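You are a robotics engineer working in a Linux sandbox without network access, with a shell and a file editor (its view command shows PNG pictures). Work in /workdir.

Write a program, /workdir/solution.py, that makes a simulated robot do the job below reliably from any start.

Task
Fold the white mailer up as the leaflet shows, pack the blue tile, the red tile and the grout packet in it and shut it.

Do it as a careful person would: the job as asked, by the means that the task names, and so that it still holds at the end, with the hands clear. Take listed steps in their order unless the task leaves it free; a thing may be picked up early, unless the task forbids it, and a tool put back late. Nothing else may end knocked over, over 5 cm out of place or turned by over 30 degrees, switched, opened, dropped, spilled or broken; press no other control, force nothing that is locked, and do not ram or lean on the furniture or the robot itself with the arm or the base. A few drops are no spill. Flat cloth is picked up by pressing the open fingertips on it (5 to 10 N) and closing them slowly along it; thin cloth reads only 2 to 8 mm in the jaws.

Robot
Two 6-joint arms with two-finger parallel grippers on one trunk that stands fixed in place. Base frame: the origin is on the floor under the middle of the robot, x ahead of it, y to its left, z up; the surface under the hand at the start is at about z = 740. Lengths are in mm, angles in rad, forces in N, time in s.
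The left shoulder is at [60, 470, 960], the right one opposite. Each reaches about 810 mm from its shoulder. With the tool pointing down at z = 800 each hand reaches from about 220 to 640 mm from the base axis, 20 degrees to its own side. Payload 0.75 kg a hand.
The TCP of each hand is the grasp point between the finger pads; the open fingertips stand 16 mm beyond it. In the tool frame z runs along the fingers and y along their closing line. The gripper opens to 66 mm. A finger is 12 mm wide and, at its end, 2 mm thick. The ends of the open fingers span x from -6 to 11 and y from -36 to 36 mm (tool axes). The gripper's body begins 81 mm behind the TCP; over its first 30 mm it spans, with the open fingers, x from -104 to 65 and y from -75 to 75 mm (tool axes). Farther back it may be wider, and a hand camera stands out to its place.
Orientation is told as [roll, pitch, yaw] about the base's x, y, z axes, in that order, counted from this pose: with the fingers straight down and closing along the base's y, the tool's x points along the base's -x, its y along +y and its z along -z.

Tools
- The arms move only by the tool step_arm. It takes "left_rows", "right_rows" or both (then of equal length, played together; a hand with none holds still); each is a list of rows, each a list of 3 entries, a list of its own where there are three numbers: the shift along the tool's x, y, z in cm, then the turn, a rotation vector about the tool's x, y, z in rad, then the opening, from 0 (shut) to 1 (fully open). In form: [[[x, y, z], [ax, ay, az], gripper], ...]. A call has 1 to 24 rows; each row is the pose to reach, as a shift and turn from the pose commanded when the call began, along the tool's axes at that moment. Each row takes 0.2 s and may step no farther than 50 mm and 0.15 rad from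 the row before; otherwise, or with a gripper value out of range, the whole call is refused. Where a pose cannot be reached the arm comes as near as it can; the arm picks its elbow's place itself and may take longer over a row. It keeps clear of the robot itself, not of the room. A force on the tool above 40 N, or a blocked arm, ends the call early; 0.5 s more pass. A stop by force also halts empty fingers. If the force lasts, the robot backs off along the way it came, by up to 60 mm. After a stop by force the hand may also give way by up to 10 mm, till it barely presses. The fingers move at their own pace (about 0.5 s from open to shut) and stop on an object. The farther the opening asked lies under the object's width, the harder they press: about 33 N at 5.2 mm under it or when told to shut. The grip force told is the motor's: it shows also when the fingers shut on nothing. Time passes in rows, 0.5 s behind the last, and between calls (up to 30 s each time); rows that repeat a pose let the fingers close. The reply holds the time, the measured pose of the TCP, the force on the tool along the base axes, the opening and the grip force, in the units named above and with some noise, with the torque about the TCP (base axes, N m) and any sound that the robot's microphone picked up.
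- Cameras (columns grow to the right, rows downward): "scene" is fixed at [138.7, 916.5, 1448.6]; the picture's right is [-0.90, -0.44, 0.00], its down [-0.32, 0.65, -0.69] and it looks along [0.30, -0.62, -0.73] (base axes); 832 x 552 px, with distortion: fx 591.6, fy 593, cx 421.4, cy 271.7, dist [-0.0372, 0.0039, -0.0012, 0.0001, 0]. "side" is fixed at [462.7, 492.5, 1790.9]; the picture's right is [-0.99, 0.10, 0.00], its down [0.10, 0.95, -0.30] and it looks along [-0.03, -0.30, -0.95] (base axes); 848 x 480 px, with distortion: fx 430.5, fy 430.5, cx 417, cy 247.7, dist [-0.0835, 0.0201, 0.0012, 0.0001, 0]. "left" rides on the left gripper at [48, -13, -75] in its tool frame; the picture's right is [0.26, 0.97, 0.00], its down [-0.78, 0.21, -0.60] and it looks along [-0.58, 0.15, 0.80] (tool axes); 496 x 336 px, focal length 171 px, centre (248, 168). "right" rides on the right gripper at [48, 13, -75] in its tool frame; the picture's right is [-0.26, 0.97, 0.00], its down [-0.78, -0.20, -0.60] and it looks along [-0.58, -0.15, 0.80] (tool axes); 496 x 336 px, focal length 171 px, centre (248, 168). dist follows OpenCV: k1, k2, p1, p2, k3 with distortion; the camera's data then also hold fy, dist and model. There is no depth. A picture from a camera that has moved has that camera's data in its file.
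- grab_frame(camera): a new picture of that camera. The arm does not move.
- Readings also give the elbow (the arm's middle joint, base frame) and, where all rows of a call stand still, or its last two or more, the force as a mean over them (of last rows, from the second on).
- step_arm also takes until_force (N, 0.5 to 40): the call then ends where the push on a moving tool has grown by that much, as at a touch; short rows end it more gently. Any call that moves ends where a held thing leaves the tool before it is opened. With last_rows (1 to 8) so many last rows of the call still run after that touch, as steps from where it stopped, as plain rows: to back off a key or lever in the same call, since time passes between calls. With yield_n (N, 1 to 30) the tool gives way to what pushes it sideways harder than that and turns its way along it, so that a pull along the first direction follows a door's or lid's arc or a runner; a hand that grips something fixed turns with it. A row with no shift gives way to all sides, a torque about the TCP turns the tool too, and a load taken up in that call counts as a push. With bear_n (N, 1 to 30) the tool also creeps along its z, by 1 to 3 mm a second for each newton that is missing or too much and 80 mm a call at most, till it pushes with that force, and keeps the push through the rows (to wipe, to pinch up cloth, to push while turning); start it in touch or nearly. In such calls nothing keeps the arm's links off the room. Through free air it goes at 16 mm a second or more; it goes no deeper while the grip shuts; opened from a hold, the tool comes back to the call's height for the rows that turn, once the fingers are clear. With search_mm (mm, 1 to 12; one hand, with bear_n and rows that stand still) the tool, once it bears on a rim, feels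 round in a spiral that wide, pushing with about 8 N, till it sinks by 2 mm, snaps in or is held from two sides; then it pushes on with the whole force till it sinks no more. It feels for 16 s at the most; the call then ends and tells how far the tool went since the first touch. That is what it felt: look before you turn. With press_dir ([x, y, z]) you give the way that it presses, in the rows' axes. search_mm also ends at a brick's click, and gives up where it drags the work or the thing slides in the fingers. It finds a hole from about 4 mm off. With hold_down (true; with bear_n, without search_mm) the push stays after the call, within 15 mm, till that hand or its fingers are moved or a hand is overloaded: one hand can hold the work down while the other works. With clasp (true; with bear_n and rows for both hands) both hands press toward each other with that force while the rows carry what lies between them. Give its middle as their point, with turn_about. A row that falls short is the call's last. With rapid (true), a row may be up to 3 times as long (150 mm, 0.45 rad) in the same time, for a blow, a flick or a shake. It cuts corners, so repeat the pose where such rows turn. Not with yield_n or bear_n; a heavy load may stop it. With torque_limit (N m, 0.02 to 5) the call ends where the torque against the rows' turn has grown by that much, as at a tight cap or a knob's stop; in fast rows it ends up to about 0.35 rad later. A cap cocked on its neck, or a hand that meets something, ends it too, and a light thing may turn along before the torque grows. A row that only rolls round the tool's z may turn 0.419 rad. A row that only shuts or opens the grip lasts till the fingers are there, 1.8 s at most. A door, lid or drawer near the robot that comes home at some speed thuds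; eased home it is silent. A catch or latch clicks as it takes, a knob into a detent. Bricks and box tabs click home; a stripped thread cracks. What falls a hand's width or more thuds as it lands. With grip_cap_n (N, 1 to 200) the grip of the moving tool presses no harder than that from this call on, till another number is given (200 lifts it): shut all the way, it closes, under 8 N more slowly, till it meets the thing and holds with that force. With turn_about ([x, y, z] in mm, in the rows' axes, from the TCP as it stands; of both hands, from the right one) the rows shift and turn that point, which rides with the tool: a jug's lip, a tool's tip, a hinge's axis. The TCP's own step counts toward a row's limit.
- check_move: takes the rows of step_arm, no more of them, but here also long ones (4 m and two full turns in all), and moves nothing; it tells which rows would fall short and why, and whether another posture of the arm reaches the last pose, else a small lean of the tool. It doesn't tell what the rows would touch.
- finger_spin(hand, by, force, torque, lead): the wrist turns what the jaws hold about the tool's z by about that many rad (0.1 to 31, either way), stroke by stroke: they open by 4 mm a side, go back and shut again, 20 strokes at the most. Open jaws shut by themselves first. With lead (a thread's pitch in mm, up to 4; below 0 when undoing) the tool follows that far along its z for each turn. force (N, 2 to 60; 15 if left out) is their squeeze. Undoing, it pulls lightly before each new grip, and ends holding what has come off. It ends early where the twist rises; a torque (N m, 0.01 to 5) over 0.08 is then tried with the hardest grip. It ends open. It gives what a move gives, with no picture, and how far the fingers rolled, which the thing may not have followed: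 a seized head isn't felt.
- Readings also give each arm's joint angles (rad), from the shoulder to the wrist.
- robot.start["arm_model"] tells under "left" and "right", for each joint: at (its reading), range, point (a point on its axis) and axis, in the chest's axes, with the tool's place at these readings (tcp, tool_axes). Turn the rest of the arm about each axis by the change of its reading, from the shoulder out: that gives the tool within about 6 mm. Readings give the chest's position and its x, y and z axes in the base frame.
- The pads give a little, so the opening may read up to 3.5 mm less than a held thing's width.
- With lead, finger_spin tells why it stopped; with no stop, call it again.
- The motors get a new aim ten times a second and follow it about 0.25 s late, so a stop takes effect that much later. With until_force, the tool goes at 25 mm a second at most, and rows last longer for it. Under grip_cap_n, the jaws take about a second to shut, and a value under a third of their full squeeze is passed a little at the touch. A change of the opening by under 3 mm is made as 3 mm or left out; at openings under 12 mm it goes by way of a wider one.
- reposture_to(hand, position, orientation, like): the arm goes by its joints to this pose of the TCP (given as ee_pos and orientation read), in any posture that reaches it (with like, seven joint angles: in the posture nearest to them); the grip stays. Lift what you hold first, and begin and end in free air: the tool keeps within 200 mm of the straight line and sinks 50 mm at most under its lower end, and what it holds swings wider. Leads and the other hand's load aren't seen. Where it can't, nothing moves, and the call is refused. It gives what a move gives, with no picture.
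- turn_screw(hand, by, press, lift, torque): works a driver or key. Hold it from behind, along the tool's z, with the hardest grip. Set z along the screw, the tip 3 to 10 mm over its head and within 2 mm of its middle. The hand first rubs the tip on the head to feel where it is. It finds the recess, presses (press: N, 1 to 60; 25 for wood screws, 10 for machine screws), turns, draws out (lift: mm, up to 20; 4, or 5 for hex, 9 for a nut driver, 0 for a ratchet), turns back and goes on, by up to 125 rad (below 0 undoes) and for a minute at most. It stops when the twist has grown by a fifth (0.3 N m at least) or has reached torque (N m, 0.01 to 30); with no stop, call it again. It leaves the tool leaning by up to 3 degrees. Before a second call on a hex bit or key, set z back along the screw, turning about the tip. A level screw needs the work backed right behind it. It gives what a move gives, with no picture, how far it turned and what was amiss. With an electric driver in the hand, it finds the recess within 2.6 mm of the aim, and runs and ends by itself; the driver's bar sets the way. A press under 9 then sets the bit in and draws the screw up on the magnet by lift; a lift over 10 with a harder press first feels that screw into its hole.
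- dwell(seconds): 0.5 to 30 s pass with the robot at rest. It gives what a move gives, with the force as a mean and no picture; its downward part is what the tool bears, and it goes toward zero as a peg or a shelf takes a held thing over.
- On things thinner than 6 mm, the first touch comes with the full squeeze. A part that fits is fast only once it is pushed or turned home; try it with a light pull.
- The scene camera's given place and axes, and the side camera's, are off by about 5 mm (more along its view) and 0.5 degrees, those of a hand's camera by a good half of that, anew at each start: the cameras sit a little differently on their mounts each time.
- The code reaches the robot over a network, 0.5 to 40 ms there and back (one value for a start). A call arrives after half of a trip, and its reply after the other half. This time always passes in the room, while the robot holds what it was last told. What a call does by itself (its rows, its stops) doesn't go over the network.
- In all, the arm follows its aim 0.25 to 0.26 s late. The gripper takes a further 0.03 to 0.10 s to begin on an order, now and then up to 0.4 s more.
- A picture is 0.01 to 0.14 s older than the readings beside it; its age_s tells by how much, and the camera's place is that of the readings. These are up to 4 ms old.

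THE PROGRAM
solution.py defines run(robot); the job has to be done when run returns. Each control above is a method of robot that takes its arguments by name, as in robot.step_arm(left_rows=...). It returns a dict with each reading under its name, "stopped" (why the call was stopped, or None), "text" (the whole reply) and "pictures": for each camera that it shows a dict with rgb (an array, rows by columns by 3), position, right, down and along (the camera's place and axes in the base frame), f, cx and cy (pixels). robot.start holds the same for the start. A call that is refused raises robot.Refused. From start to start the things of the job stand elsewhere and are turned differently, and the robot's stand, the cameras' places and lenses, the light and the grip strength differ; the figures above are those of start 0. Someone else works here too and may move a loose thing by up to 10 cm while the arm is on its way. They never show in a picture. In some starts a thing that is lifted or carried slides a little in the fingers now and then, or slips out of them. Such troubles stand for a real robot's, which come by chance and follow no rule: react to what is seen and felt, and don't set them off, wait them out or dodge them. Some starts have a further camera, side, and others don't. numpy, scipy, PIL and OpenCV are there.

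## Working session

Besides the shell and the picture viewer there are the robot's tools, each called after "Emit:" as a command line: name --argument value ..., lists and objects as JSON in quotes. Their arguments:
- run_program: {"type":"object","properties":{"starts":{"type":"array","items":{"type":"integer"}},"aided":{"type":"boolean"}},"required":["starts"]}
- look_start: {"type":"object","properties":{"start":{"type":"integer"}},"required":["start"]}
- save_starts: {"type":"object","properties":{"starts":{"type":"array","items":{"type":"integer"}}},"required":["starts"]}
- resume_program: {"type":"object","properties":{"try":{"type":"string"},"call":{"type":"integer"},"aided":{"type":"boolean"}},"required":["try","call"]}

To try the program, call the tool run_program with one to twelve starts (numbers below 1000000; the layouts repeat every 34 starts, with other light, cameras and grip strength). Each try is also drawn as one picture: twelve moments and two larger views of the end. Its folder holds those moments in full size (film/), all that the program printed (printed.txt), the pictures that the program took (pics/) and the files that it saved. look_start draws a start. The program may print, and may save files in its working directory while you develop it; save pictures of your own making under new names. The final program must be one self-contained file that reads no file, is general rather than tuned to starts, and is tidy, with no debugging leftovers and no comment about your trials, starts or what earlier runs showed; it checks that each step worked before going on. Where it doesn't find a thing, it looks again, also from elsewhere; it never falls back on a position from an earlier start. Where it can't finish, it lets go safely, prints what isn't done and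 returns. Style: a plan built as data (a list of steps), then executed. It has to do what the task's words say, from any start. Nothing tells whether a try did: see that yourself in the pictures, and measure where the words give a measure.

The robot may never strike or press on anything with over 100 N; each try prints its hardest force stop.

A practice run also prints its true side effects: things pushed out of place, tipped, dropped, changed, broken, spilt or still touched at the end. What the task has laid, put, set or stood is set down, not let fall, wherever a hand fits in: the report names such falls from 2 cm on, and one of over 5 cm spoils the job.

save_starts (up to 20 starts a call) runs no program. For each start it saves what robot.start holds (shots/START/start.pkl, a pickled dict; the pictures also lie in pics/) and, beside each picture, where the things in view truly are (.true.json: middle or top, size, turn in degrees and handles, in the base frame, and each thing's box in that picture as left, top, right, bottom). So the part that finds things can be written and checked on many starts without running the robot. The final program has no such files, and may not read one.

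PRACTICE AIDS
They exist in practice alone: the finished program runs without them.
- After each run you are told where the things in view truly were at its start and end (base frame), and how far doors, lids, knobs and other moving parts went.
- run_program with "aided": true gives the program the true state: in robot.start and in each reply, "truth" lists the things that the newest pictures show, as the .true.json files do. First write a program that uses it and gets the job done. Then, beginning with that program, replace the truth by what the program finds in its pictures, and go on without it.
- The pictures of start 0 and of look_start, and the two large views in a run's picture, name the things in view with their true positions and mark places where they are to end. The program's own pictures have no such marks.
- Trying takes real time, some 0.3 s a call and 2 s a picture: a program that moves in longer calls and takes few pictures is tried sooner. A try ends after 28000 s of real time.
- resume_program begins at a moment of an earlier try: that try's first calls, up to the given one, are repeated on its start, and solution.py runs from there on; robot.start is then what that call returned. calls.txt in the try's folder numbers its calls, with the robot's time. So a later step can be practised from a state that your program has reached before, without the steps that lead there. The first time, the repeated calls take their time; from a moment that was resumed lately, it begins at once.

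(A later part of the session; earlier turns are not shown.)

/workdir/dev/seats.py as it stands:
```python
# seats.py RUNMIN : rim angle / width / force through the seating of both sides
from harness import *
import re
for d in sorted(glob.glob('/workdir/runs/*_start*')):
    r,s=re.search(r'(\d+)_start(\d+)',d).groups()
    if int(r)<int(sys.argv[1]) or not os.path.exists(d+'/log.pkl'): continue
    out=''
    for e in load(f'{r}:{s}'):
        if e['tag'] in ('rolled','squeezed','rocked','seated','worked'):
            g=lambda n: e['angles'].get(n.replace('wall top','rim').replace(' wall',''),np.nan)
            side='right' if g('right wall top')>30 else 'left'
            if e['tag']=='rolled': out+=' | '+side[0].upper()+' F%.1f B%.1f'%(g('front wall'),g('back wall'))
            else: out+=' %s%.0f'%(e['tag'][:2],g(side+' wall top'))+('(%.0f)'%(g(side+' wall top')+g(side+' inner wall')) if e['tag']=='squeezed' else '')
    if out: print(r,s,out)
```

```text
truly, parts that move: white mailer back wall turns from 90 (shut) to 0 (open) degrees: -0 at the start, -0.6 to 91.7 on the way, 91.1 at the end; white mailer right back ear turns from 90 (shut) to 0 (open) degrees: 0 at the start, 0 to 143.9 on the way, 89.5 at the end; white mailer right front ear turns from 90 (shut) to 0 (open) degrees: -0 at the start, -0 to 143.6 on the way, 89.5 at the end; white mailer right outer wall turns from 90 (shut) to 0 (open) degrees: 0 at the start, -1.4 to 90.3 on the way, 89.6 at the end; white mailer lid turns from 90 (shut) to 0 (open) degrees: 0 at the start, -77.9 to 90.9 on the way, 90.8 at the end; white mailer left back ear turns from 90 (shut) to 0 (open) degrees: 0 at the start, 0 to 145.2 on the way, 89.6 at the end; white mailer front wall turns from 90 (shut) to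 0 (open) degrees: 0 at the start, 0 to 91.7 on the way, 89.2 at the end; white mailer left outer wall turns from 90 (shut) to 0 (open) degrees: -0 at the start, -0.6 to 109.9 on the way, 89.6 at the end

start 8020: the program ran to its end; ended at 919 s after 590 calls; force stops 0; side effects: none; picture: runs/098_start8020/film.png
truly, at the start (base frame, mm): white mailer middle [357.0, 188.0, 741.0], turned -62.0 degrees; blue tile middle [426.0, -144.0, 757.0], turned -153.0 degrees; white mailer inside top [361.0, 190.0, 742.0], turned -62.0 degrees; red tile middle [461.0, -221.0, 757.0], turned -153.0 degrees; grout packet middle [497.0, -298.0, 758.0], turned -158.0 degrees; white mailer back wall middle [441.0, 233.0, 741.0], turned to -0.0 degrees (shut 90.0, open 0.0); white mailer front wall middle [274.0, 144.0, 741.0], turned to 0.0 degrees (shut 90.0, open 0.0); white mailer right outer wall middle [418.0, 73.0, 741.0], turned to 0.0 degrees (shut 90.0, open 0.0); white mailer right back ear middle [496.0, 125.0, 741.0], turned to 0.0 degrees (shut 90.0, open 0.0); white mailer right front ear middle [331.0, 38.0, 741.0], turned to -0.0 degrees (shut 90.0, open 0.0); white mailer left outer wall middle [296.0, 303.0, 741.0], turned to -0.0 degrees (shut 90.0, open 0.0); sample board middle [461.0, -221.0, 744.0], turned -155.0 degrees; white mailer right wall top middle [435.0, 41.0, 741.0], turned to 0.0 degrees (shut 90.0, open 0.0); white mailer left back ear middle [383.0, 338.0, 741.0], turned to 0.0 degrees (shut 90.0, open 0.0); white mailer left front ear middle [218.0, 251.0, 741.0], turned to -0.0 degrees (shut 90.0, open 0.0); white mailer lid middle [524.0, 276.0, 741.0], turned to 0.0 degrees (shut 90.0, open 0.0)
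truly, at the end (base frame, mm): white mailer left wall top middle [354.0, 367.0, 809.0], turned to 88.1 degrees (shut 90.0, open 0.0); white mailer left outer wall middle [354.0, 370.0, 775.0], turned to 89.6 degrees (shut 90.0, open 0.0); white mailer left lid wing middle [354.0, 362.0, 781.0], turned to 88.4 degrees (shut 90.0, open 0.0); white mailer left inner wall middle [354.0, 365.0, 776.0], turned to 92.0 degrees (shut 90.0, open 0.0); sample board middle [461.0, -221.0, 744.0], turned -155.0 degrees; white mailer lid middle [359.0, 274.0, 807.0], turned to 90.8 degrees (shut 90.0, open 0.0); white mailer front wall middle [298.0, 270.0, 775.0], turned to 89.2 degrees (shut 90.0, open 0.0); white mailer back wall middle [420.0, 278.0, 775.0], turned to 91.1 degrees (shut 90.0, open 0.0); white mailer right wall top middle [365.0, 180.0, 809.0], turned to 90.1 degrees (shut 90.0, open 0.0); white mailer right lid wing middle [365.0, 186.0, 781.0], turned to 89.2 degrees (shut 90.0, open 0.0); white mailer right inner wall middle [365.0, 183.0, 776.0], turned to 89.3 degrees (shut 90.0, open 0.0); white mailer right outer wall middle [366.0, 178.0, 775.0], turned to 89.6 degrees (shut 90.0, open 0.0)
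truly, parts that move: white mailer back wall turns from 90 (shut) to 0 (open) degrees: -0 at the start, -0.2 to 91.7 on the way, 91.1 at the end; white mailer front wall turns from 90 (shut) to 0 (open) degrees: 0 at the start, 0 to 91.7 on the way, 89.2 at the end; white mailer right outer wall turns from 90 (shut) to 0 (open) degrees: 0 at the start, -2.1 to 90.3 on the way, 89.6 at the end; white mailer right back ear turns from 90 (shut) to 0 (open) degrees: 0 at the start, 0 to 144.7 on the way, 89.5 at the end; white mailer right front ear turns from 90 (shut) to 0 (open) degrees: -0 at the start, -0 to 144.7 on the way, 89.5 at the end; white mailer left outer wall turns from 90 (shut) to 0 (open) degrees: -0 at the start, -0 to 108.2 on the way, 89.6 at the end; white mailer right wall top turns from 90 (shut) to 0 (open) degrees: 0 at the start, -0.3 to 102.5 on the way, 90.1 at the end; white mailer left back ear turns from 90 (shut) to 0 (open) degrees: 0 at the start, 0 to 144.3 on the way, 89.6 at the end
Could not press the lid shut: it did not come out as it should

start 8014: the program ran to its end; ended at 878 s after 557 calls; force stops 0; side effects: none; picture: runs/098_start8014/film.png
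truly, at the start (base frame, mm): white mailer middle [377.0, 331.0, 741.0], turned -60.0 degrees; blue tile middle [551.0, -97.0, 757.0], turned 75.0 degrees; white mailer inside top [380.0, 333.0, 742.0], turned -60.0 degrees; red tile middle [470.0, -72.0, 757.0], turned 75.0 degrees; grout packet middle [389.0, -47.0, 758.0], turned 70.0 degrees; white mailer back wall middle [459.0, 379.0, 741.0], turned to -0.0 degrees (shut 90.0, open 0.0); white mailer right back ear middle [519.0, 274.0, 741.0], turned to 0.0 degrees (shut 90.0, open 0.0); white mailer lid middle [540.0, 426.0, 741.0], turned to 0.0 degrees (shut 90.0, open 0.0); white mailer right lid wing middle [598.0, 329.0, 741.0], turned to 0.0 degrees (shut 90.0, open 0.0); white mailer right outer wall middle [442.0, 219.0, 741.0], turned to 0.0 degrees (shut 90.0, open 0.0); white mailer right wall top middle [461.0, 188.0, 741.0], turned to 0.0 degrees (shut 90.0, open 0.0); white mailer left back ear middle [397.0, 483.0, 741.0], turned to 0.0 degrees (shut 90.0, open 0.0); sample board middle [470.0, -72.0, 744.0], turned 73.0 degrees; white mailer left lid wing middle [484.0, 525.0, 741.0], turned to 0.0 degrees (shut 90.0, open 0.0); white mailer tuck flap middle [619.0, 472.0, 741.0], turned to -0.0 degrees (shut 90.0, open 0.0); white mailer right inner wall middle [479.0, 157.0, 741.0], turned to 0.0 degrees (shut 90.0, open 0.0)
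truly, at the end (base frame, mm): white mailer left wall top middle [358.0, 367.0, 809.0], turned to 88.5 degrees (shut 90.0, open 0.0); white mailer left outer wall middle [358.0, 369.0, 775.0], turned to 89.6 degrees (shut 90.0, open 0.0); white mailer left inner wall middle [358.0, 364.0, 776.0], turned to 91.6 degrees (shut 90.0, open 0.0); white mailer lid middle [360.0, 273.0, 807.0], turned to 90.8 degrees (shut 90.0, open 0.0); white mailer front wall middle [298.0, 272.0, 775.0], turned to 89.2 degrees (shut 90.0, open 0.0); sample board middle [470.0, -72.0, 744.0], turned 73.0 degrees; white mailer right wall top middle [361.0, 179.0, 809.0], turned to 87.7 degrees (shut 90.0, open 0.0); white mailer right lid wing middle [361.0, 185.0, 781.0], turned to 89.1 degrees (shut 90.0, open 0.0); white mailer right inner wall middle [361.0, 182.0, 776.0], turned to 91.8 degrees (shut 90.0, open 0.0); white mailer right outer wall middle [361.0, 177.0, 775.0], turned to 89.6 degrees (shut 90.0, open 0.0)
truly, parts that move: white mailer back wall turns from 90 (shut) to 0 (open) degrees: -0 at the start, -0 to 91.1 on the way, 91.1 at the end; white mailer right back ear turns from 90 (shut) to 0 (open) degrees: 0 at the start, 0 to 145.7 on the way, 89.5 at the end; white mailer lid turns from 90 (shut) to 0 (open) degrees: 0 at the start, -78.3 to 90.9 on the way, 90.8 at the end; white mailer right lid wing turns from 90 (shut) to 0 (open) degrees: 0 at the start, -1.5 to 91.6 on the way, 89.1 at the end; white mailer right outer wall turns from 90 (shut) to 0 (open) degrees: 0 at the start, -1.4 to 90.3 on the way, 89.6 at the end; white mailer right wall top turns from 90 (shut) to 0 (open) degrees: 0 at the start, -0.2 to 90.4 on the way, 87.7 at the end;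 white mailer left back ear turns from 90 (shut) to 0 (open) degrees: 0 at the start, 0 to 144.8 on the way, 89.6 at the end; white mailer left lid wing turns from 90 (shut) to 0 (open) degrees: 0 at the start, 0 to 92.4 on the way, 88.4 at the end
Could not press the lid shut: it did not come out as it should

start 8003: the program ran to its end; ended at 912 s after 566 calls; force stops 0; side effects: none; picture: runs/098_start8003/film.png
truly, at the start (base frame, mm): white mailer middle [366.0, 317.0, 741.0], turned -58.0 degrees; blue tile middle [605.0, -189.0, 757.0], turned 49.0 degrees; white mailer inside top [370.0, 319.0, 742.0], turned -58.0 degrees; red tile middle [543.0, -131.0, 757.0], turned 49.0 degrees; grout packet middle [480.0, -74.0, 758.0], turned 44.0 degrees; white mailer right outer wall middle [435.0, 207.0, 741.0], turned to 0.0 degrees (shut 90.0, open 0.0); white mailer back wall middle [447.0, 367.0, 741.0], turned to -0.0 degrees (shut 90.0, open 0.0); white mailer front wall middle [286.0, 267.0, 741.0], turned to 0.0 degrees (shut 90.0, open 0.0); white mailer right back ear middle [509.0, 264.0, 741.0], turned to 0.0 degrees (shut 90.0, open 0.0); white mailer right wall top middle [454.0, 176.0, 741.0], turned to 0.0 degrees (shut 90.0, open 0.0); white mailer right front ear middle [351.0, 165.0, 741.0], turned to -0.0 degrees (shut 90.0, open 0.0); white mailer right inner wall middle [473.0, 145.0, 741.0], turned to 0.0 degrees (shut 90.0, open 0.0); white mailer left outer wall middle [297.0, 427.0, 741.0], turned to -0.0 degrees (shut 90.0, open 0.0); white mailer left back ear middle [382.0, 469.0, 741.0], turned to 0.0 degrees (shut 90.0, open 0.0); white mailer left front ear middle [223.0, 370.0, 741.0], turned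 to -0.0 degrees (shut 90.0, open 0.0); white mailer lid middle [526.0, 417.0, 741.0], turned to 0.0 degrees (shut 90.0, open 0.0)
truly, at the end (base frame, mm): white mailer left wall top middle [364.0, 363.0, 809.0], turned to 88.4 degrees (shut 90.0, open 0.0); white mailer left outer wall middle [364.0, 365.0, 775.0], turned to 89.6 degrees (shut 90.0, open 0.0); white mailer left lid wing middle [364.0, 357.0, 781.0], turned to 88.4 degrees (shut 90.0, open 0.0); white mailer left inner wall middle [364.0, 360.0, 776.0], turned to 91.7 degrees (shut 90.0, open 0.0); white mailer lid middle [365.0, 269.0, 807.0], turned to 90.8 degrees (shut 90.0, open 0.0); white mailer front wall middle [304.0, 269.0, 775.0], turned to 89.2 degrees (shut 90.0, open 0.0); white mailer tuck flap middle [306.0, 269.0, 774.0], turned to 88.8 degrees (shut 90.0, open 0.0); white mailer back wall middle [426.0, 270.0, 775.0], turned to 91.1 degrees (shut 90.0, open 0.0); sample board middle [543.0, -131.0, 744.0], turned 47.0 degrees; white mailer right wall top middle [366.0, 175.0, 809.0], turned to 87.5 degrees (shut 90.0, open 0.0); white mailer right lid wing middle [365.0, 181.0, 781.0], turned to 89.0 degrees (shut 90.0, open 0.0); white mailer right outer wall middle [366.0, 173.0, 775.0], turned to 89.6 degrees (shut 90.0, open 0.0)
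truly, parts that move: white mailer right outer wall turns from 90 (shut) to 0 (open) degrees: 0 at the start, -1.7 to 90.3 on the way, 89.6 at the end; white mailer back wall turns from 90 (shut) to 0 (open) degrees: -0 at the start, -0.1 to 91.8 on the way, 91.1 at the end; white mailer front wall turns from 90 (shut) to 0 (open) degrees: 0 at the start, 0 to 91.7 on the way, 89.2 at the end; white mailer right back ear turns from 90 (shut) to 0 (open) degrees: 0 at the start, 0 to 143.2 on the way, 89.5 at the end; white mailer right wall top turns from 90 (shut) to 0 (open) degrees: 0 at the start, -0.3 to 103.2 on the way, 87.5 at the end; white mailer right front ear turns from 90 (shut) to 0 (open) degrees: -0 at the start, -0 to 145.1 on the way, 89.5 at the end; white mailer right inner wall turns from 90 (shut) to 0 (open) degrees: 0 at the start, 0 to 102.4 on the way, 92.1 at the end; white mailer left outer wall turns from 90 (shut) to 0 (open) degrees: -0 at the start, -0 to 108.5 on the way, 89.6 at the end

start 9010: the program ran to its end; ended at 925 s after 575 calls; force stops 0; side effects: none; picture: runs/098_start9010/film.png
truly, at the start (base frame, mm): white mailer middle [351.0, 358.0, 741.0], turned -59.0 degrees; blue tile middle [375.0, 4.0, 757.0], turned -146.0 degrees; white mailer inside top [354.0, 360.0, 742.0], turned -59.0 degrees; red tile middle [421.0, -68.0, 757.0], turned -146.0 degrees; grout packet middle [466.0, -140.0, 758.0], turned -151.0 degrees; sample board middle [421.0, -68.0, 744.0], turned -148.0 degrees; white mailer back wall middle [432.0, 407.0, 741.0], turned to -0.0 degrees (shut 90.0, open 0.0); white mailer left back ear middle [368.0, 510.0, 741.0], turned to 0.0 degrees (shut 90.0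, open 0.0); white mailer left outer wall middle [283.0, 469.0, 741.0], turned to -0.0 degrees (shut 90.0, open 0.0); white mailer right back ear middle [493.0, 303.0, 741.0], turned to 0.0 degrees (shut 90.0, open 0.0); white mailer lid middle [512.0, 456.0, 741.0], turned to 0.0 degrees (shut 90.0, open 0.0); white mailer front wall middle [270.0, 309.0, 741.0], turned to 0.0 degrees (shut 90.0, open 0.0); white mailer right outer wall middle [418.0, 247.0, 741.0], turned to 0.0 degrees (shut 90.0, open 0.0); white mailer left wall top middle [264.0, 500.0, 741.0], turned to 0.0 degrees (shut 90.0, open 0.0); white mailer right front ear middle [333.0, 206.0, 741.0], turned to -0.0 degrees (shut 90.0, open 0.0); white mailer right inner wall middle [455.0, 185.0, 741.0], turned to 0.0 degrees (shut 90.0, open 0.0)
truly, at the end (base frame, mm): white mailer left wall top middle [354.0, 361.0, 809.0], turned to 88.4 degrees (shut 90.0, open 0.0); white mailer left outer wall middle [354.0, 364.0, 775.0], turned to 89.6 degrees (shut 90.0, open 0.0); white mailer left lid wing middle [354.0, 355.0, 781.0], turned to 89.2 degrees (shut 90.0, open 0.0); white mailer left inner wall middle [354.0, 358.0, 776.0], turned to 91.0 degrees (shut 90.0, open 0.0); white mailer lid middle [357.0, 268.0, 807.0], turned to 90.8 degrees (shut 90.0, open 0.0); white mailer front wall middle [296.0, 266.0, 775.0], turned to 89.2 degrees (shut 90.0, open 0.0); white mailer tuck flap middle [298.0, 266.0, 774.0], turned to 88.8 degrees (shut 90.0, open 0.0); white mailer back wall middle [418.0, 270.0, 775.0], turned to 91.1 degrees (shut 90.0, open 0.0); sample board middle [439.0, -97.0, 744.0], turned -148.0 degrees; white mailer right wall top middle [360.0, 174.0, 809.0], turned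 to 88.1 degrees (shut 90.0, open 0.0); white mailer right lid wing middle [360.0, 180.0, 781.0], turned to 89.2 degrees (shut 90.0, open 0.0); white mailer right inner wall middle [360.0, 177.0, 776.0], turned to 91.3 degrees (shut 90.0, open 0.0); white mailer right outer wall middle [360.0, 172.0, 775.0], turned to 89.6 degrees (shut 90.0, open 0.0)
truly, parts that move: white mailer back wall turns from 90 (shut) to 0 (open) degrees: -0 at the start, -0 to 91.1 on the way, 91.1 at the end; white mailer left back ear turns from 90 (shut) to 0 (open) degrees: 0 at the start, 0 to 142.3 on the way, 89.6 at the end; white mailer left outer wall turns from 90 (shut) to 0 (open) degrees: -0 at the start, -0 to 115.3 on the way, 89.6 at the end; white mailer right back ear turns from 90 (shut) to 0 (open) degrees: 0 at the start, 0 to 145.3 on the way, 89.5 at the end; white mailer lid turns from 90 (shut) to 0 (open) degrees: 0 at the start, -78.4 to 90.9 on the way, 90.8 at the end; white mailer front wall turns from 90 (shut) to 0 (open) degrees: 0 at the start, 0 to 91.7 on the way, 89.2 at the end; white mailer right outer wall turns from 90 (shut) to 0 (open) degrees: 0 at the start, -1.5 to 90.3 on the way, 89.6 at the end; white mailer left wall top turns from 90 (shut) to 0 (open) degrees: 0 at the start, -0.3 to 102.6 on the way, 88.4 at the end

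start 9011: the program ran to its end; ended at 907 s after 584 calls; force stops 0; side effects: none; picture: runs/098_start9011/film.png
truly, at the start (base frame, mm): white mailer middle [390.0, 321.0, 741.0], turned -90.0 degrees; blue tile middle [459.0, 5.0, 757.0], turned -127.0 degrees; white mailer inside top [394.0, 321.0, 742.0], turned -90.0 degrees; red tile middle [525.0, -48.0, 757.0], turned -127.0 degrees; grout packet middle [591.0, -101.0, 758.0], turned -132.0 degrees; white mailer right inner wall middle [389.0, 119.0, 741.0], turned to 0.0 degrees (shut 90.0, open 0.0); sample board middle [525.0, -48.0, 744.0], turned -129.0 degrees; white mailer front wall middle [296.0, 321.0, 741.0], turned to 0.0 degrees (shut 90.0, open 0.0); white mailer right front ear middle [296.0, 201.0, 741.0], turned to -0.0 degrees (shut 90.0, open 0.0); white mailer right outer wall middle [390.0, 191.0, 741.0], turned to 0.0 degrees (shut 90.0, open 0.0); white mailer right wall top middle [390.0, 155.0, 741.0], turned to 0.0 degrees (shut 90.0, open 0.0); white mailer back wall middle [486.0, 320.0, 741.0], turned to -0.0 degrees (shut 90.0, open 0.0); white mailer right back ear middle [483.0, 200.0, 741.0], turned to 0.0 degrees (shut 90.0, open 0.0); white mailer left front ear middle [298.0, 442.0, 741.0], turned to -0.0 degrees (shut 90.0, open 0.0); white mailer left outer wall middle [391.0, 451.0, 741.0], turned to -0.0 degrees (shut 90.0, open 0.0); white mailer left back ear middle [485.0, 441.0, 741.0], turned to 0.0 degrees (shut 90.0, open 0.0)
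truly, at the end (base frame, mm): white mailer left wall top middle [355.0, 359.0, 809.0], turned to 89.0 degrees (shut 90.0, open 0.0); white mailer left outer wall middle [355.0, 361.0, 775.0], turned to 89.6 degrees (shut 90.0, open 0.0); white mailer left lid wing middle [355.0, 353.0, 781.0], turned to 88.4 degrees (shut 90.0, open 0.0); white mailer left inner wall middle [355.0, 356.0, 776.0], turned to 91.1 degrees (shut 90.0, open 0.0); white mailer lid middle [357.0, 265.0, 807.0], turned to 90.8 degrees (shut 90.0, open 0.0); white mailer front wall middle [296.0, 264.0, 775.0], turned to 89.2 degrees (shut 90.0, open 0.0); white mailer tuck flap middle [298.0, 264.0, 774.0], turned to 88.8 degrees (shut 90.0, open 0.0); white mailer back wall middle [417.0, 266.0, 775.0], turned to 91.1 degrees (shut 90.0, open 0.0); white mailer right wall top middle [359.0, 172.0, 809.0], turned to 88.8 degrees (shut 90.0, open 0.0); white mailer right inner wall middle [359.0, 174.0, 776.0], turned to 91.0 degrees (shut 90.0, open 0.0); sample board middle [525.0, -48.0, 744.0], turned -129.0 degrees
truly, parts that move: white mailer right inner wall turns from 90 (shut) to 0 (open) degrees: 0 at the start, 0 to 106.8 on the way, 91 at the end; white mailer front wall turns from 90 (shut) to 0 (open) degrees: 0 at the start, -0.7 to 91.7 on the way, 89.2 at the end; white mailer right front ear turns from 90 (shut) to 0 (open) degrees: -0 at the start, -0 to 145.6 on the way, 89.5 at the end; white mailer right outer wall turns from 90 (shut) to 0 (open) degrees: 0 at the start, -2.3 to 90.3 on the way, 89.6 at the end; white mailer right wall top turns from 90 (shut) to 0 (open) degrees: 0 at the start, -0.3 to 100.9 on the way, 88.8 at the end; white mailer back wall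 turns from 90 (shut) to 0 (open) degrees: -0 at the start, -0.1 to 91.8 on the way, 91.1 at the end; white mailer right back ear turns from 90 (shut) to 0 (open) degrees: 0 at the start, 0 to 145.9 on the way, 89.6 at the end; white mailer left front ear turns from 90 (shut) to 0 (open) degrees: -0 at the start, -0 to 145.3 on the way, 89.6 at the end
Could not pack the blue tile: stopped in row 4 (right hand): the held thing left the tool; the commanded pose is now the measured one

start 9012: the program ran to its end; ended at 912 s after 596 calls; force stops 0; side effects: none; picture: runs/098_start9012/film.png
truly, at the start (base frame, mm): white mailer middle [321.0, 255.0, 741.0], turned -92.0 degrees; blue tile middle [444.0, -240.0, 757.0], turned -1.0 degrees; white mailer inside top [325.0, 255.0, 742.0], turned -92.0 degrees; red tile middle [449.0, -155.0, 757.0], turned -1.0 degrees; grout packet middle [454.0, -70.0, 758.0], turned -7.0 degrees; white mailer right outer wall middle [317.0, 125.0, 741.0], turned to 0.0 degrees (shut 90.0, open 0.0); white mailer right inner wall middle [314.0, 53.0, 741.0], turned to 0.0 degrees (shut 90.0, open 0.0); white mailer right wall top middle [315.0, 89.0, 741.0], turned to 0.0 degrees (shut 90.0, open 0.0); white mailer right front ear middle [223.0, 138.0, 741.0], turned to -0.0 degrees (shut 90.0, open 0.0); white mailer right back ear middle [410.0, 131.0, 741.0], turned to 0.0 degrees (shut 90.0, open 0.0); white mailer front wall middle [226.0, 258.0, 741.0], turned to 0.0 degrees (shut 90.0, open 0.0); white mailer back wall middle [416.0, 252.0, 741.0], turned to -0.0 degrees (shut 90.0, open 0.0); sample board middle [449.0, -155.0, 744.0], turned -4.0 degrees; white mailer right lid wing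 middle [507.0, 135.0, 741.0], turned to 0.0 degrees (shut 90.0, open 0.0); white mailer lid middle [510.0, 249.0, 741.0], turned to 0.0 degrees (shut 90.0, open 0.0); white mailer left outer wall middle [325.0, 385.0, 741.0], turned to -0.0 degrees (shut 90.0, open 0.0)
truly, at the end (base frame, mm): white mailer left wall top middle [362.0, 360.0, 809.0], turned to 87.5 degrees (shut 90.0, open 0.0); white mailer left outer wall middle [362.0, 362.0, 775.0], turned to 89.6 degrees (shut 90.0, open 0.0); white mailer left lid wing middle [361.0, 355.0, 781.0], turned to 88.5 degrees (shut 90.0, open 0.0); white mailer left inner wall middle [362.0, 358.0, 776.0], turned to 92.5 degrees (shut 90.0, open 0.0); sample board middle [449.0, -155.0, 744.0], turned -4.0 degrees; white mailer lid middle [364.0, 266.0, 807.0], turned to 90.8 degrees (shut 90.0, open 0.0); white mailer front wall middle [302.0, 265.0, 775.0], turned to 89.2 degrees (shut 90.0, open 0.0); white mailer tuck flap middle [304.0, 265.0, 774.0], turned to 88.8 degrees (shut 90.0, open 0.0); white mailer back wall middle [424.0, 268.0, 775.0], turned to 91.1 degrees (shut 90.0, open 0.0); white mailer right wall top middle [366.0, 173.0, 809.0], turned to 87.6 degrees (shut 90.0, open 0.0); white mailer right inner wall middle [366.0, 175.0, 776.0], turned to 92.4 degrees (shut 90.0, open 0.0); white mailer right outer wall middle [366.0, 170.0, 775.0], turned to 89.6 degrees (shut 90.0, open 0.0)
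truly, parts that move: white mailer right outer wall turns from 90 (shut) to 0 (open) degrees: 0 at the start, -1.3 to 90.3 on the way, 89.6 at the end; white mailer right inner wall turns from 90 (shut) to 0 (open) degrees: 0 at the start, 0 to 104.5 on the way, 92.4 at the end; white mailer right wall top turns from 90 (shut) to 0 (open) degrees: 0 at the start, -0.3 to 101.3 on the way, 87.6 at the end; white mailer right front ear turns from 90 (shut) to 0 (open) degrees: -0 at the start, -0 to 144.6 on the way, 89.6 at the end; white mailer right back ear turns from 90 (shut) to 0 (open) degrees: 0 at the start, 0 to 145.1 on the way, 89.5 at the end; white mailer front wall turns from 90 (shut) to 0 (open) degrees: 0 at the start, -0.4 to 91.7 on the way, 89.2 at the end; white mailer back wall turns from 90 (shut) to 0 (open) degrees: -0 at the start, -0.2 to 91.8 on the way, 91.1 at the end; white mailer right lid wing turns from 90 (shut) to 0 (open) degrees: 0 at the start, 0 to 89.8 on the way, 88.5 at the end
Could not pack the grout packet: stopped in row 3 (right hand): the held thing left the tool; the commanded pose is now the measured one

start 9013: the program ran to its end; ended at 893 s after 552 calls; force stops 0; side effects: none; picture: runs/098_start9013/film.png
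truly, at the start (base frame, mm): white mailer middle [294.0, 215.0, 741.0], turned -119.0 degrees; blue tile middle [532.0, -102.0, 757.0], turned 156.0 degrees; white mailer inside top [297.0, 213.0, 742.0], turned -119.0 degrees; red tile middle [494.0, -178.0, 757.0], turned 156.0 degrees; grout packet middle [456.0, -255.0, 758.0], turned 151.0 degrees; white mailer back wall middle [377.0, 169.0, 741.0], turned to -0.0 degrees (shut 90.0, open 0.0); white mailer left back ear middle [433.0, 276.0, 741.0], turned to 0.0 degrees (shut 90.0, open 0.0); white mailer left outer wall middle [356.0, 329.0, 741.0], turned to -0.0 degrees (shut 90.0, open 0.0); white mailer lid middle [459.0, 124.0, 741.0], turned to 0.0 degrees (shut 90.0, open 0.0); sample board middle [494.0, -178.0, 744.0], turned 154.0 degrees; white mailer left lid wing middle [515.0, 223.0, 741.0], turned to 0.0 degrees (shut 90.0, open 0.0); white mailer right back ear middle [318.0, 64.0, 741.0], turned to 0.0 degrees (shut 90.0, open 0.0); white mailer left wall top middle [373.0, 361.0, 741.0], turned to 0.0 degrees (shut 90.0, open 0.0); white mailer front wall middle [210.0, 260.0, 741.0], turned to 0.0 degrees (shut 90.0, open 0.0); white mailer right lid wing middle [406.0, 24.0, 741.0], turned to 0.0 degrees (shut 90.0, open 0.0); white mailer right outer wall middle [231.0, 101.0, 741.0], turned to 0.0 degrees (shut 90.0, open 0.0)
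truly, at the end (base frame, mm): white mailer left wall top middle [349.0, 374.0, 809.0], turned to 89.2 degrees (shut 90.0, open 0.0); white mailer left lid wing middle [348.0, 368.0, 781.0], turned to 88.7 degrees (shut 90.0, open 0.0); white mailer left inner wall middle [349.0, 371.0, 776.0], turned to 90.6 degrees (shut 90.0, open 0.0); white mailer lid middle [348.0, 280.0, 807.0], turned to 90.8 degrees (shut 90.0, open 0.0); white mailer front wall middle [286.0, 281.0, 775.0], turned to 89.2 degrees (shut 90.0, open 0.0); white mailer tuck flap middle [289.0, 281.0, 774.0], turned to 88.8 degrees (shut 90.0, open 0.0); white mailer back wall middle [408.0, 280.0, 775.0], turned to 91.1 degrees (shut 90.0, open 0.0); sample board middle [494.0, -178.0, 744.0], turned 154.0 degrees; white mailer right wall top middle [347.0, 186.0, 809.0], turned to 87.8 degrees (shut 90.0, open 0.0); white mailer right lid wing middle [347.0, 192.0, 781.0], turned to 88.4 degrees (shut 90.0, open 0.0); white mailer right outer wall middle [347.0, 184.0, 775.0], turned to 89.6 degrees (shut 90.0, open 0.0)
truly, parts that move: white mailer back wall turns from 90 (shut) to 0 (open) degrees: -0 at the start, -0.2 to 91.7 on the way, 91.1 at the end; white mailer left back ear turns from 90 (shut) to 0 (open) degrees: 0 at the start, 0 to 143.2 on the way, 89.6 at the end; white mailer left outer wall turns from 90 (shut) to 0 (open) degrees: -0 at the start, -0 to 114.4 on the way, 89.6 at the end; white mailer lid turns from 90 (shut) to 0 (open) degrees: 0 at the start, -78.6 to 90.9 on the way, 90.8 at the end; white mailer left lid wing turns from 90 (shut) to 0 (open) degrees: 0 at the start, 0 to 92.1 on the way, 88.7 at the end; white mailer right back ear turns from 90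 (shut) to 0 (open) degrees: 0 at the start, 0 to 142.3 on the way, 89.5 at the end; white mailer left wall top turns from 90 (shut) to 0 (open) degrees: 0 at the start, -0.7 to 103.2 on the way, 89.2 at the end; white mailer front wall turns from 90 (shut) to 0 (open) degrees: 0 at the start, -0.5 to 91.7 on the way, 89.2 at the end

start 9014: the program ran to its end; ended at 889 s after 571 calls; force stops 0; side effects: none; picture: runs/098_start9014/film.png
truly, at the start (base frame, mm): white mailer middle [347.0, 235.0, 741.0], turned -98.0 degrees; blue tile middle [442.0, -256.0, 757.0], turned 15.0 degrees; white mailer inside top [351.0, 235.0, 742.0], turned -98.0 degrees; red tile middle [423.0, -173.0, 757.0], turned 15.0 degrees; grout packet middle [404.0, -91.0, 758.0], turned 10.0 degrees; white mailer back wall middle [441.0, 221.0, 741.0], turned to -0.0 degrees (shut 90.0, open 0.0); white mailer left back ear middle [457.0, 341.0, 741.0], turned to 0.0 degrees (shut 90.0, open 0.0); white mailer left outer wall middle [366.0, 364.0, 741.0], turned to -0.0 degrees (shut 90.0, open 0.0); white mailer front wall middle [253.0, 249.0, 741.0], turned to 0.0 degrees (shut 90.0, open 0.0); white mailer lid middle [534.0, 207.0, 741.0], turned to 0.0 degrees (shut 90.0, open 0.0); white mailer right back ear middle [422.0, 102.0, 741.0], turned to 0.0 degrees (shut 90.0, open 0.0); white mailer left wall top middle [372.0, 400.0, 741.0], turned to 0.0 degrees (shut 90.0, open 0.0); white mailer right outer wall middle [328.0, 107.0, 741.0], turned to 0.0 degrees (shut 90.0, open 0.0); white mailer left front ear middle [272.0, 368.0, 741.0], turned to -0.0 degrees (shut 90.0, open 0.0); white mailer left lid wing middle [552.0, 319.0, 741.0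], turned to 0.0 degrees (shut 90.0, open 0.0); sample board middle [423.0, -173.0, 744.0], turned 13.0 degrees
truly, at the end (base frame, mm): white mailer left wall top middle [357.0, 359.0, 809.0], turned to 89.3 degrees (shut 90.0, open 0.0); white mailer left outer wall middle [357.0, 361.0, 775.0], turned to 89.6 degrees (shut 90.0, open 0.0); white mailer left inner wall middle [357.0, 356.0, 776.0], turned to 90.4 degrees (shut 90.0, open 0.0); sample board middle [423.0, -173.0, 744.0], turned 13.0 degrees; white mailer lid middle [356.0, 265.0, 807.0], turned to 90.8 degrees (shut 90.0, open 0.0); white mailer front wall middle [295.0, 265.0, 775.0], turned to 89.2 degrees (shut 90.0, open 0.0); white mailer tuck flap middle [297.0, 265.0, 774.0], turned to 88.8 degrees (shut 90.0, open 0.0); white mailer back wall middle [417.0, 265.0, 775.0], turned to 91.1 degrees (shut 90.0, open 0.0); white mailer right wall top middle [356.0, 171.0, 809.0], turned to 87.9 degrees (shut 90.0, open 0.0); white mailer right lid wing middle [356.0, 177.0, 781.0], turned to 89.0 degrees (shut 90.0, open 0.0); white mailer right inner wall middle [356.0, 174.0, 776.0], turned to 91.7 degrees (shut 90.0, open 0.0); white mailer right outer wall middle [356.0, 169.0, 775.0], turned to 89.6 degrees (shut 90.0, open 0.0)
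truly, parts that move: white mailer back wall turns from 90 (shut) to 0 (open) degrees: -0 at the start, -0.1 to 91.1 on the way, 91.1 at the end; white mailer left back ear turns from 90 (shut) to 0 (open) degrees: 0 at the start, 0 to 144.6 on the way, 89.6 at the end; white mailer left outer wall turns from 90 (shut) to 0 (open) degrees: -0 at the start, -0 to 103.8 on the way, 89.6 at the end; white mailer front wall turns from 90 (shut) to 0 (open) degrees: 0 at the start, -0.1 to 91.7 on the way, 89.2 at the end; white mailer lid turns from 90 (shut) to 0 (open) degrees: 0 at the start, -71.3 to 90.9 on the way, 90.8 at the end; white mailer right back ear turns from 90 (shut) to 0 (open) degrees: 0 at the start, 0 to 143.8 on the way, 89.5 at the end; white mailer left wall top turns from 90 (shut) to 0 (open) degrees: 0 at the start, -0.2 to 103.9 on the way, 89.3 at the end; white mailer right outer wall turns from 90 (shut) to 0 (open) degrees: 0 at the start, -2.7 to 90.3 on the way, 89.6 at the end

start 9015: the program ran to its end; ended at 906 s after 575 calls; force stops 0; side effects: none; picture: runs/098_start9015/film.png
truly, at the start (base frame, mm): white mailer middle [388.0, 224.0, 741.0], turned -92.0 degrees; blue tile middle [483.0, -228.0, 757.0], turned -29.0 degrees; white mailer inside top [392.0, 223.0, 742.0], turned -92.0 degrees; red tile middle [528.0, -156.0, 757.0], turned -29.0 degrees; grout packet middle [572.0, -83.0, 758.0], turned -34.0 degrees; white mailer front wall middle [293.0, 227.0, 741.0], turned to 0.0 degrees (shut 90.0, open 0.0); white mailer right outer wall middle [383.0, 94.0, 741.0], turned to 0.0 degrees (shut 90.0, open 0.0); white mailer right front ear middle [290.0, 106.0, 741.0], turned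 to -0.0 degrees (shut 90.0, open 0.0); white mailer back wall middle [483.0, 220.0, 741.0], turned to -0.0 degrees (shut 90.0, open 0.0); white mailer right wall top middle [381.0, 57.0, 741.0], turned to 0.0 degrees (shut 90.0, open 0.0); white mailer right back ear middle [476.0, 100.0, 741.0], turned to 0.0 degrees (shut 90.0, open 0.0); white mailer right inner wall middle [380.0, 22.0, 741.0], turned to 0.0 degrees (shut 90.0, open 0.0); white mailer left outer wall middle [392.0, 354.0, 741.0], turned to -0.0 degrees (shut 90.0, open 0.0); white mailer left front ear middle [299.0, 348.0, 741.0], turned to -0.0 degrees (shut 90.0, open 0.0); white mailer left back ear middle [485.0, 341.0, 741.0], turned to 0.0 degrees (shut 90.0, open 0.0); white mailer left wall top middle [394.0, 390.0, 741.0], turned to 0.0 degrees (shut 90.0, open 0.0)
truly, at the end (base frame, mm): white mailer left wall top middle [350.0, 361.0, 809.0], turned to 89.2 degrees (shut 90.0, open 0.0); white mailer left outer wall middle [350.0, 364.0, 775.0], turned to 89.6 degrees (shut 90.0, open 0.0); white mailer left inner wall middle [350.0, 359.0, 776.0], turned to 90.9 degrees (shut 90.0, open 0.0); white mailer lid middle [352.0, 268.0, 807.0], turned to 90.8 degrees (shut 90.0, open 0.0); white mailer front wall middle [291.0, 266.0, 775.0], turned to 89.2 degrees (shut 90.0, open 0.0); white mailer tuck flap middle [293.0, 266.0, 774.0], turned to 88.8 degrees (shut 90.0, open 0.0); white mailer back wall middle [413.0, 269.0, 775.0], turned to 91.1 degrees (shut 90.0, open 0.0); sample board middle [528.0, -156.0, 744.0], turned -31.0 degrees; white mailer right wall top middle [355.0, 174.0, 809.0], turned to 89.4 degrees (shut 90.0, open 0.0); white mailer right inner wall middle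 [355.0, 177.0, 776.0], turned to 90.5 degrees (shut 90.0, open 0.0)
truly, parts that move: white mailer front wall turns from 90 (shut) to 0 (open) degrees: 0 at the start, -0.2 to 91.7 on the way, 89.2 at the end; white mailer right outer wall turns from 90 (shut) to 0 (open) degrees: 0 at the start, -3.4 to 90.3 on the way, 89.6 at the end; white mailer right front ear turns from 90 (shut) to 0 (open) degrees: -0 at the start, -0 to 145.6 on the way, 89.5 at the end; white mailer back wall turns from 90 (shut) to 0 (open) degrees: -0 at the start, -0.1 to 91.3 on the way, 91.1 at the end; white mailer right wall top turns from 90 (shut) to 0 (open) degrees: 0 at the start, -0.3 to 102.3 on the way, 89.4 at the end; white mailer right back ear turns from 90 (shut) to 0 (open) degrees: 0 at the start, 0 to 143.4 on the way, 89.5 at the end; white mailer right inner wall turns from 90 (shut) to 0 (open) degrees: 0 at the start, 0 to 104.1 on the way, 90.5 at the end; white mailer left outer wall turns from 90 (shut) to 0 (open) degrees: -0 at the start, -0 to 103.4 on the way, 89.6 at the end
```

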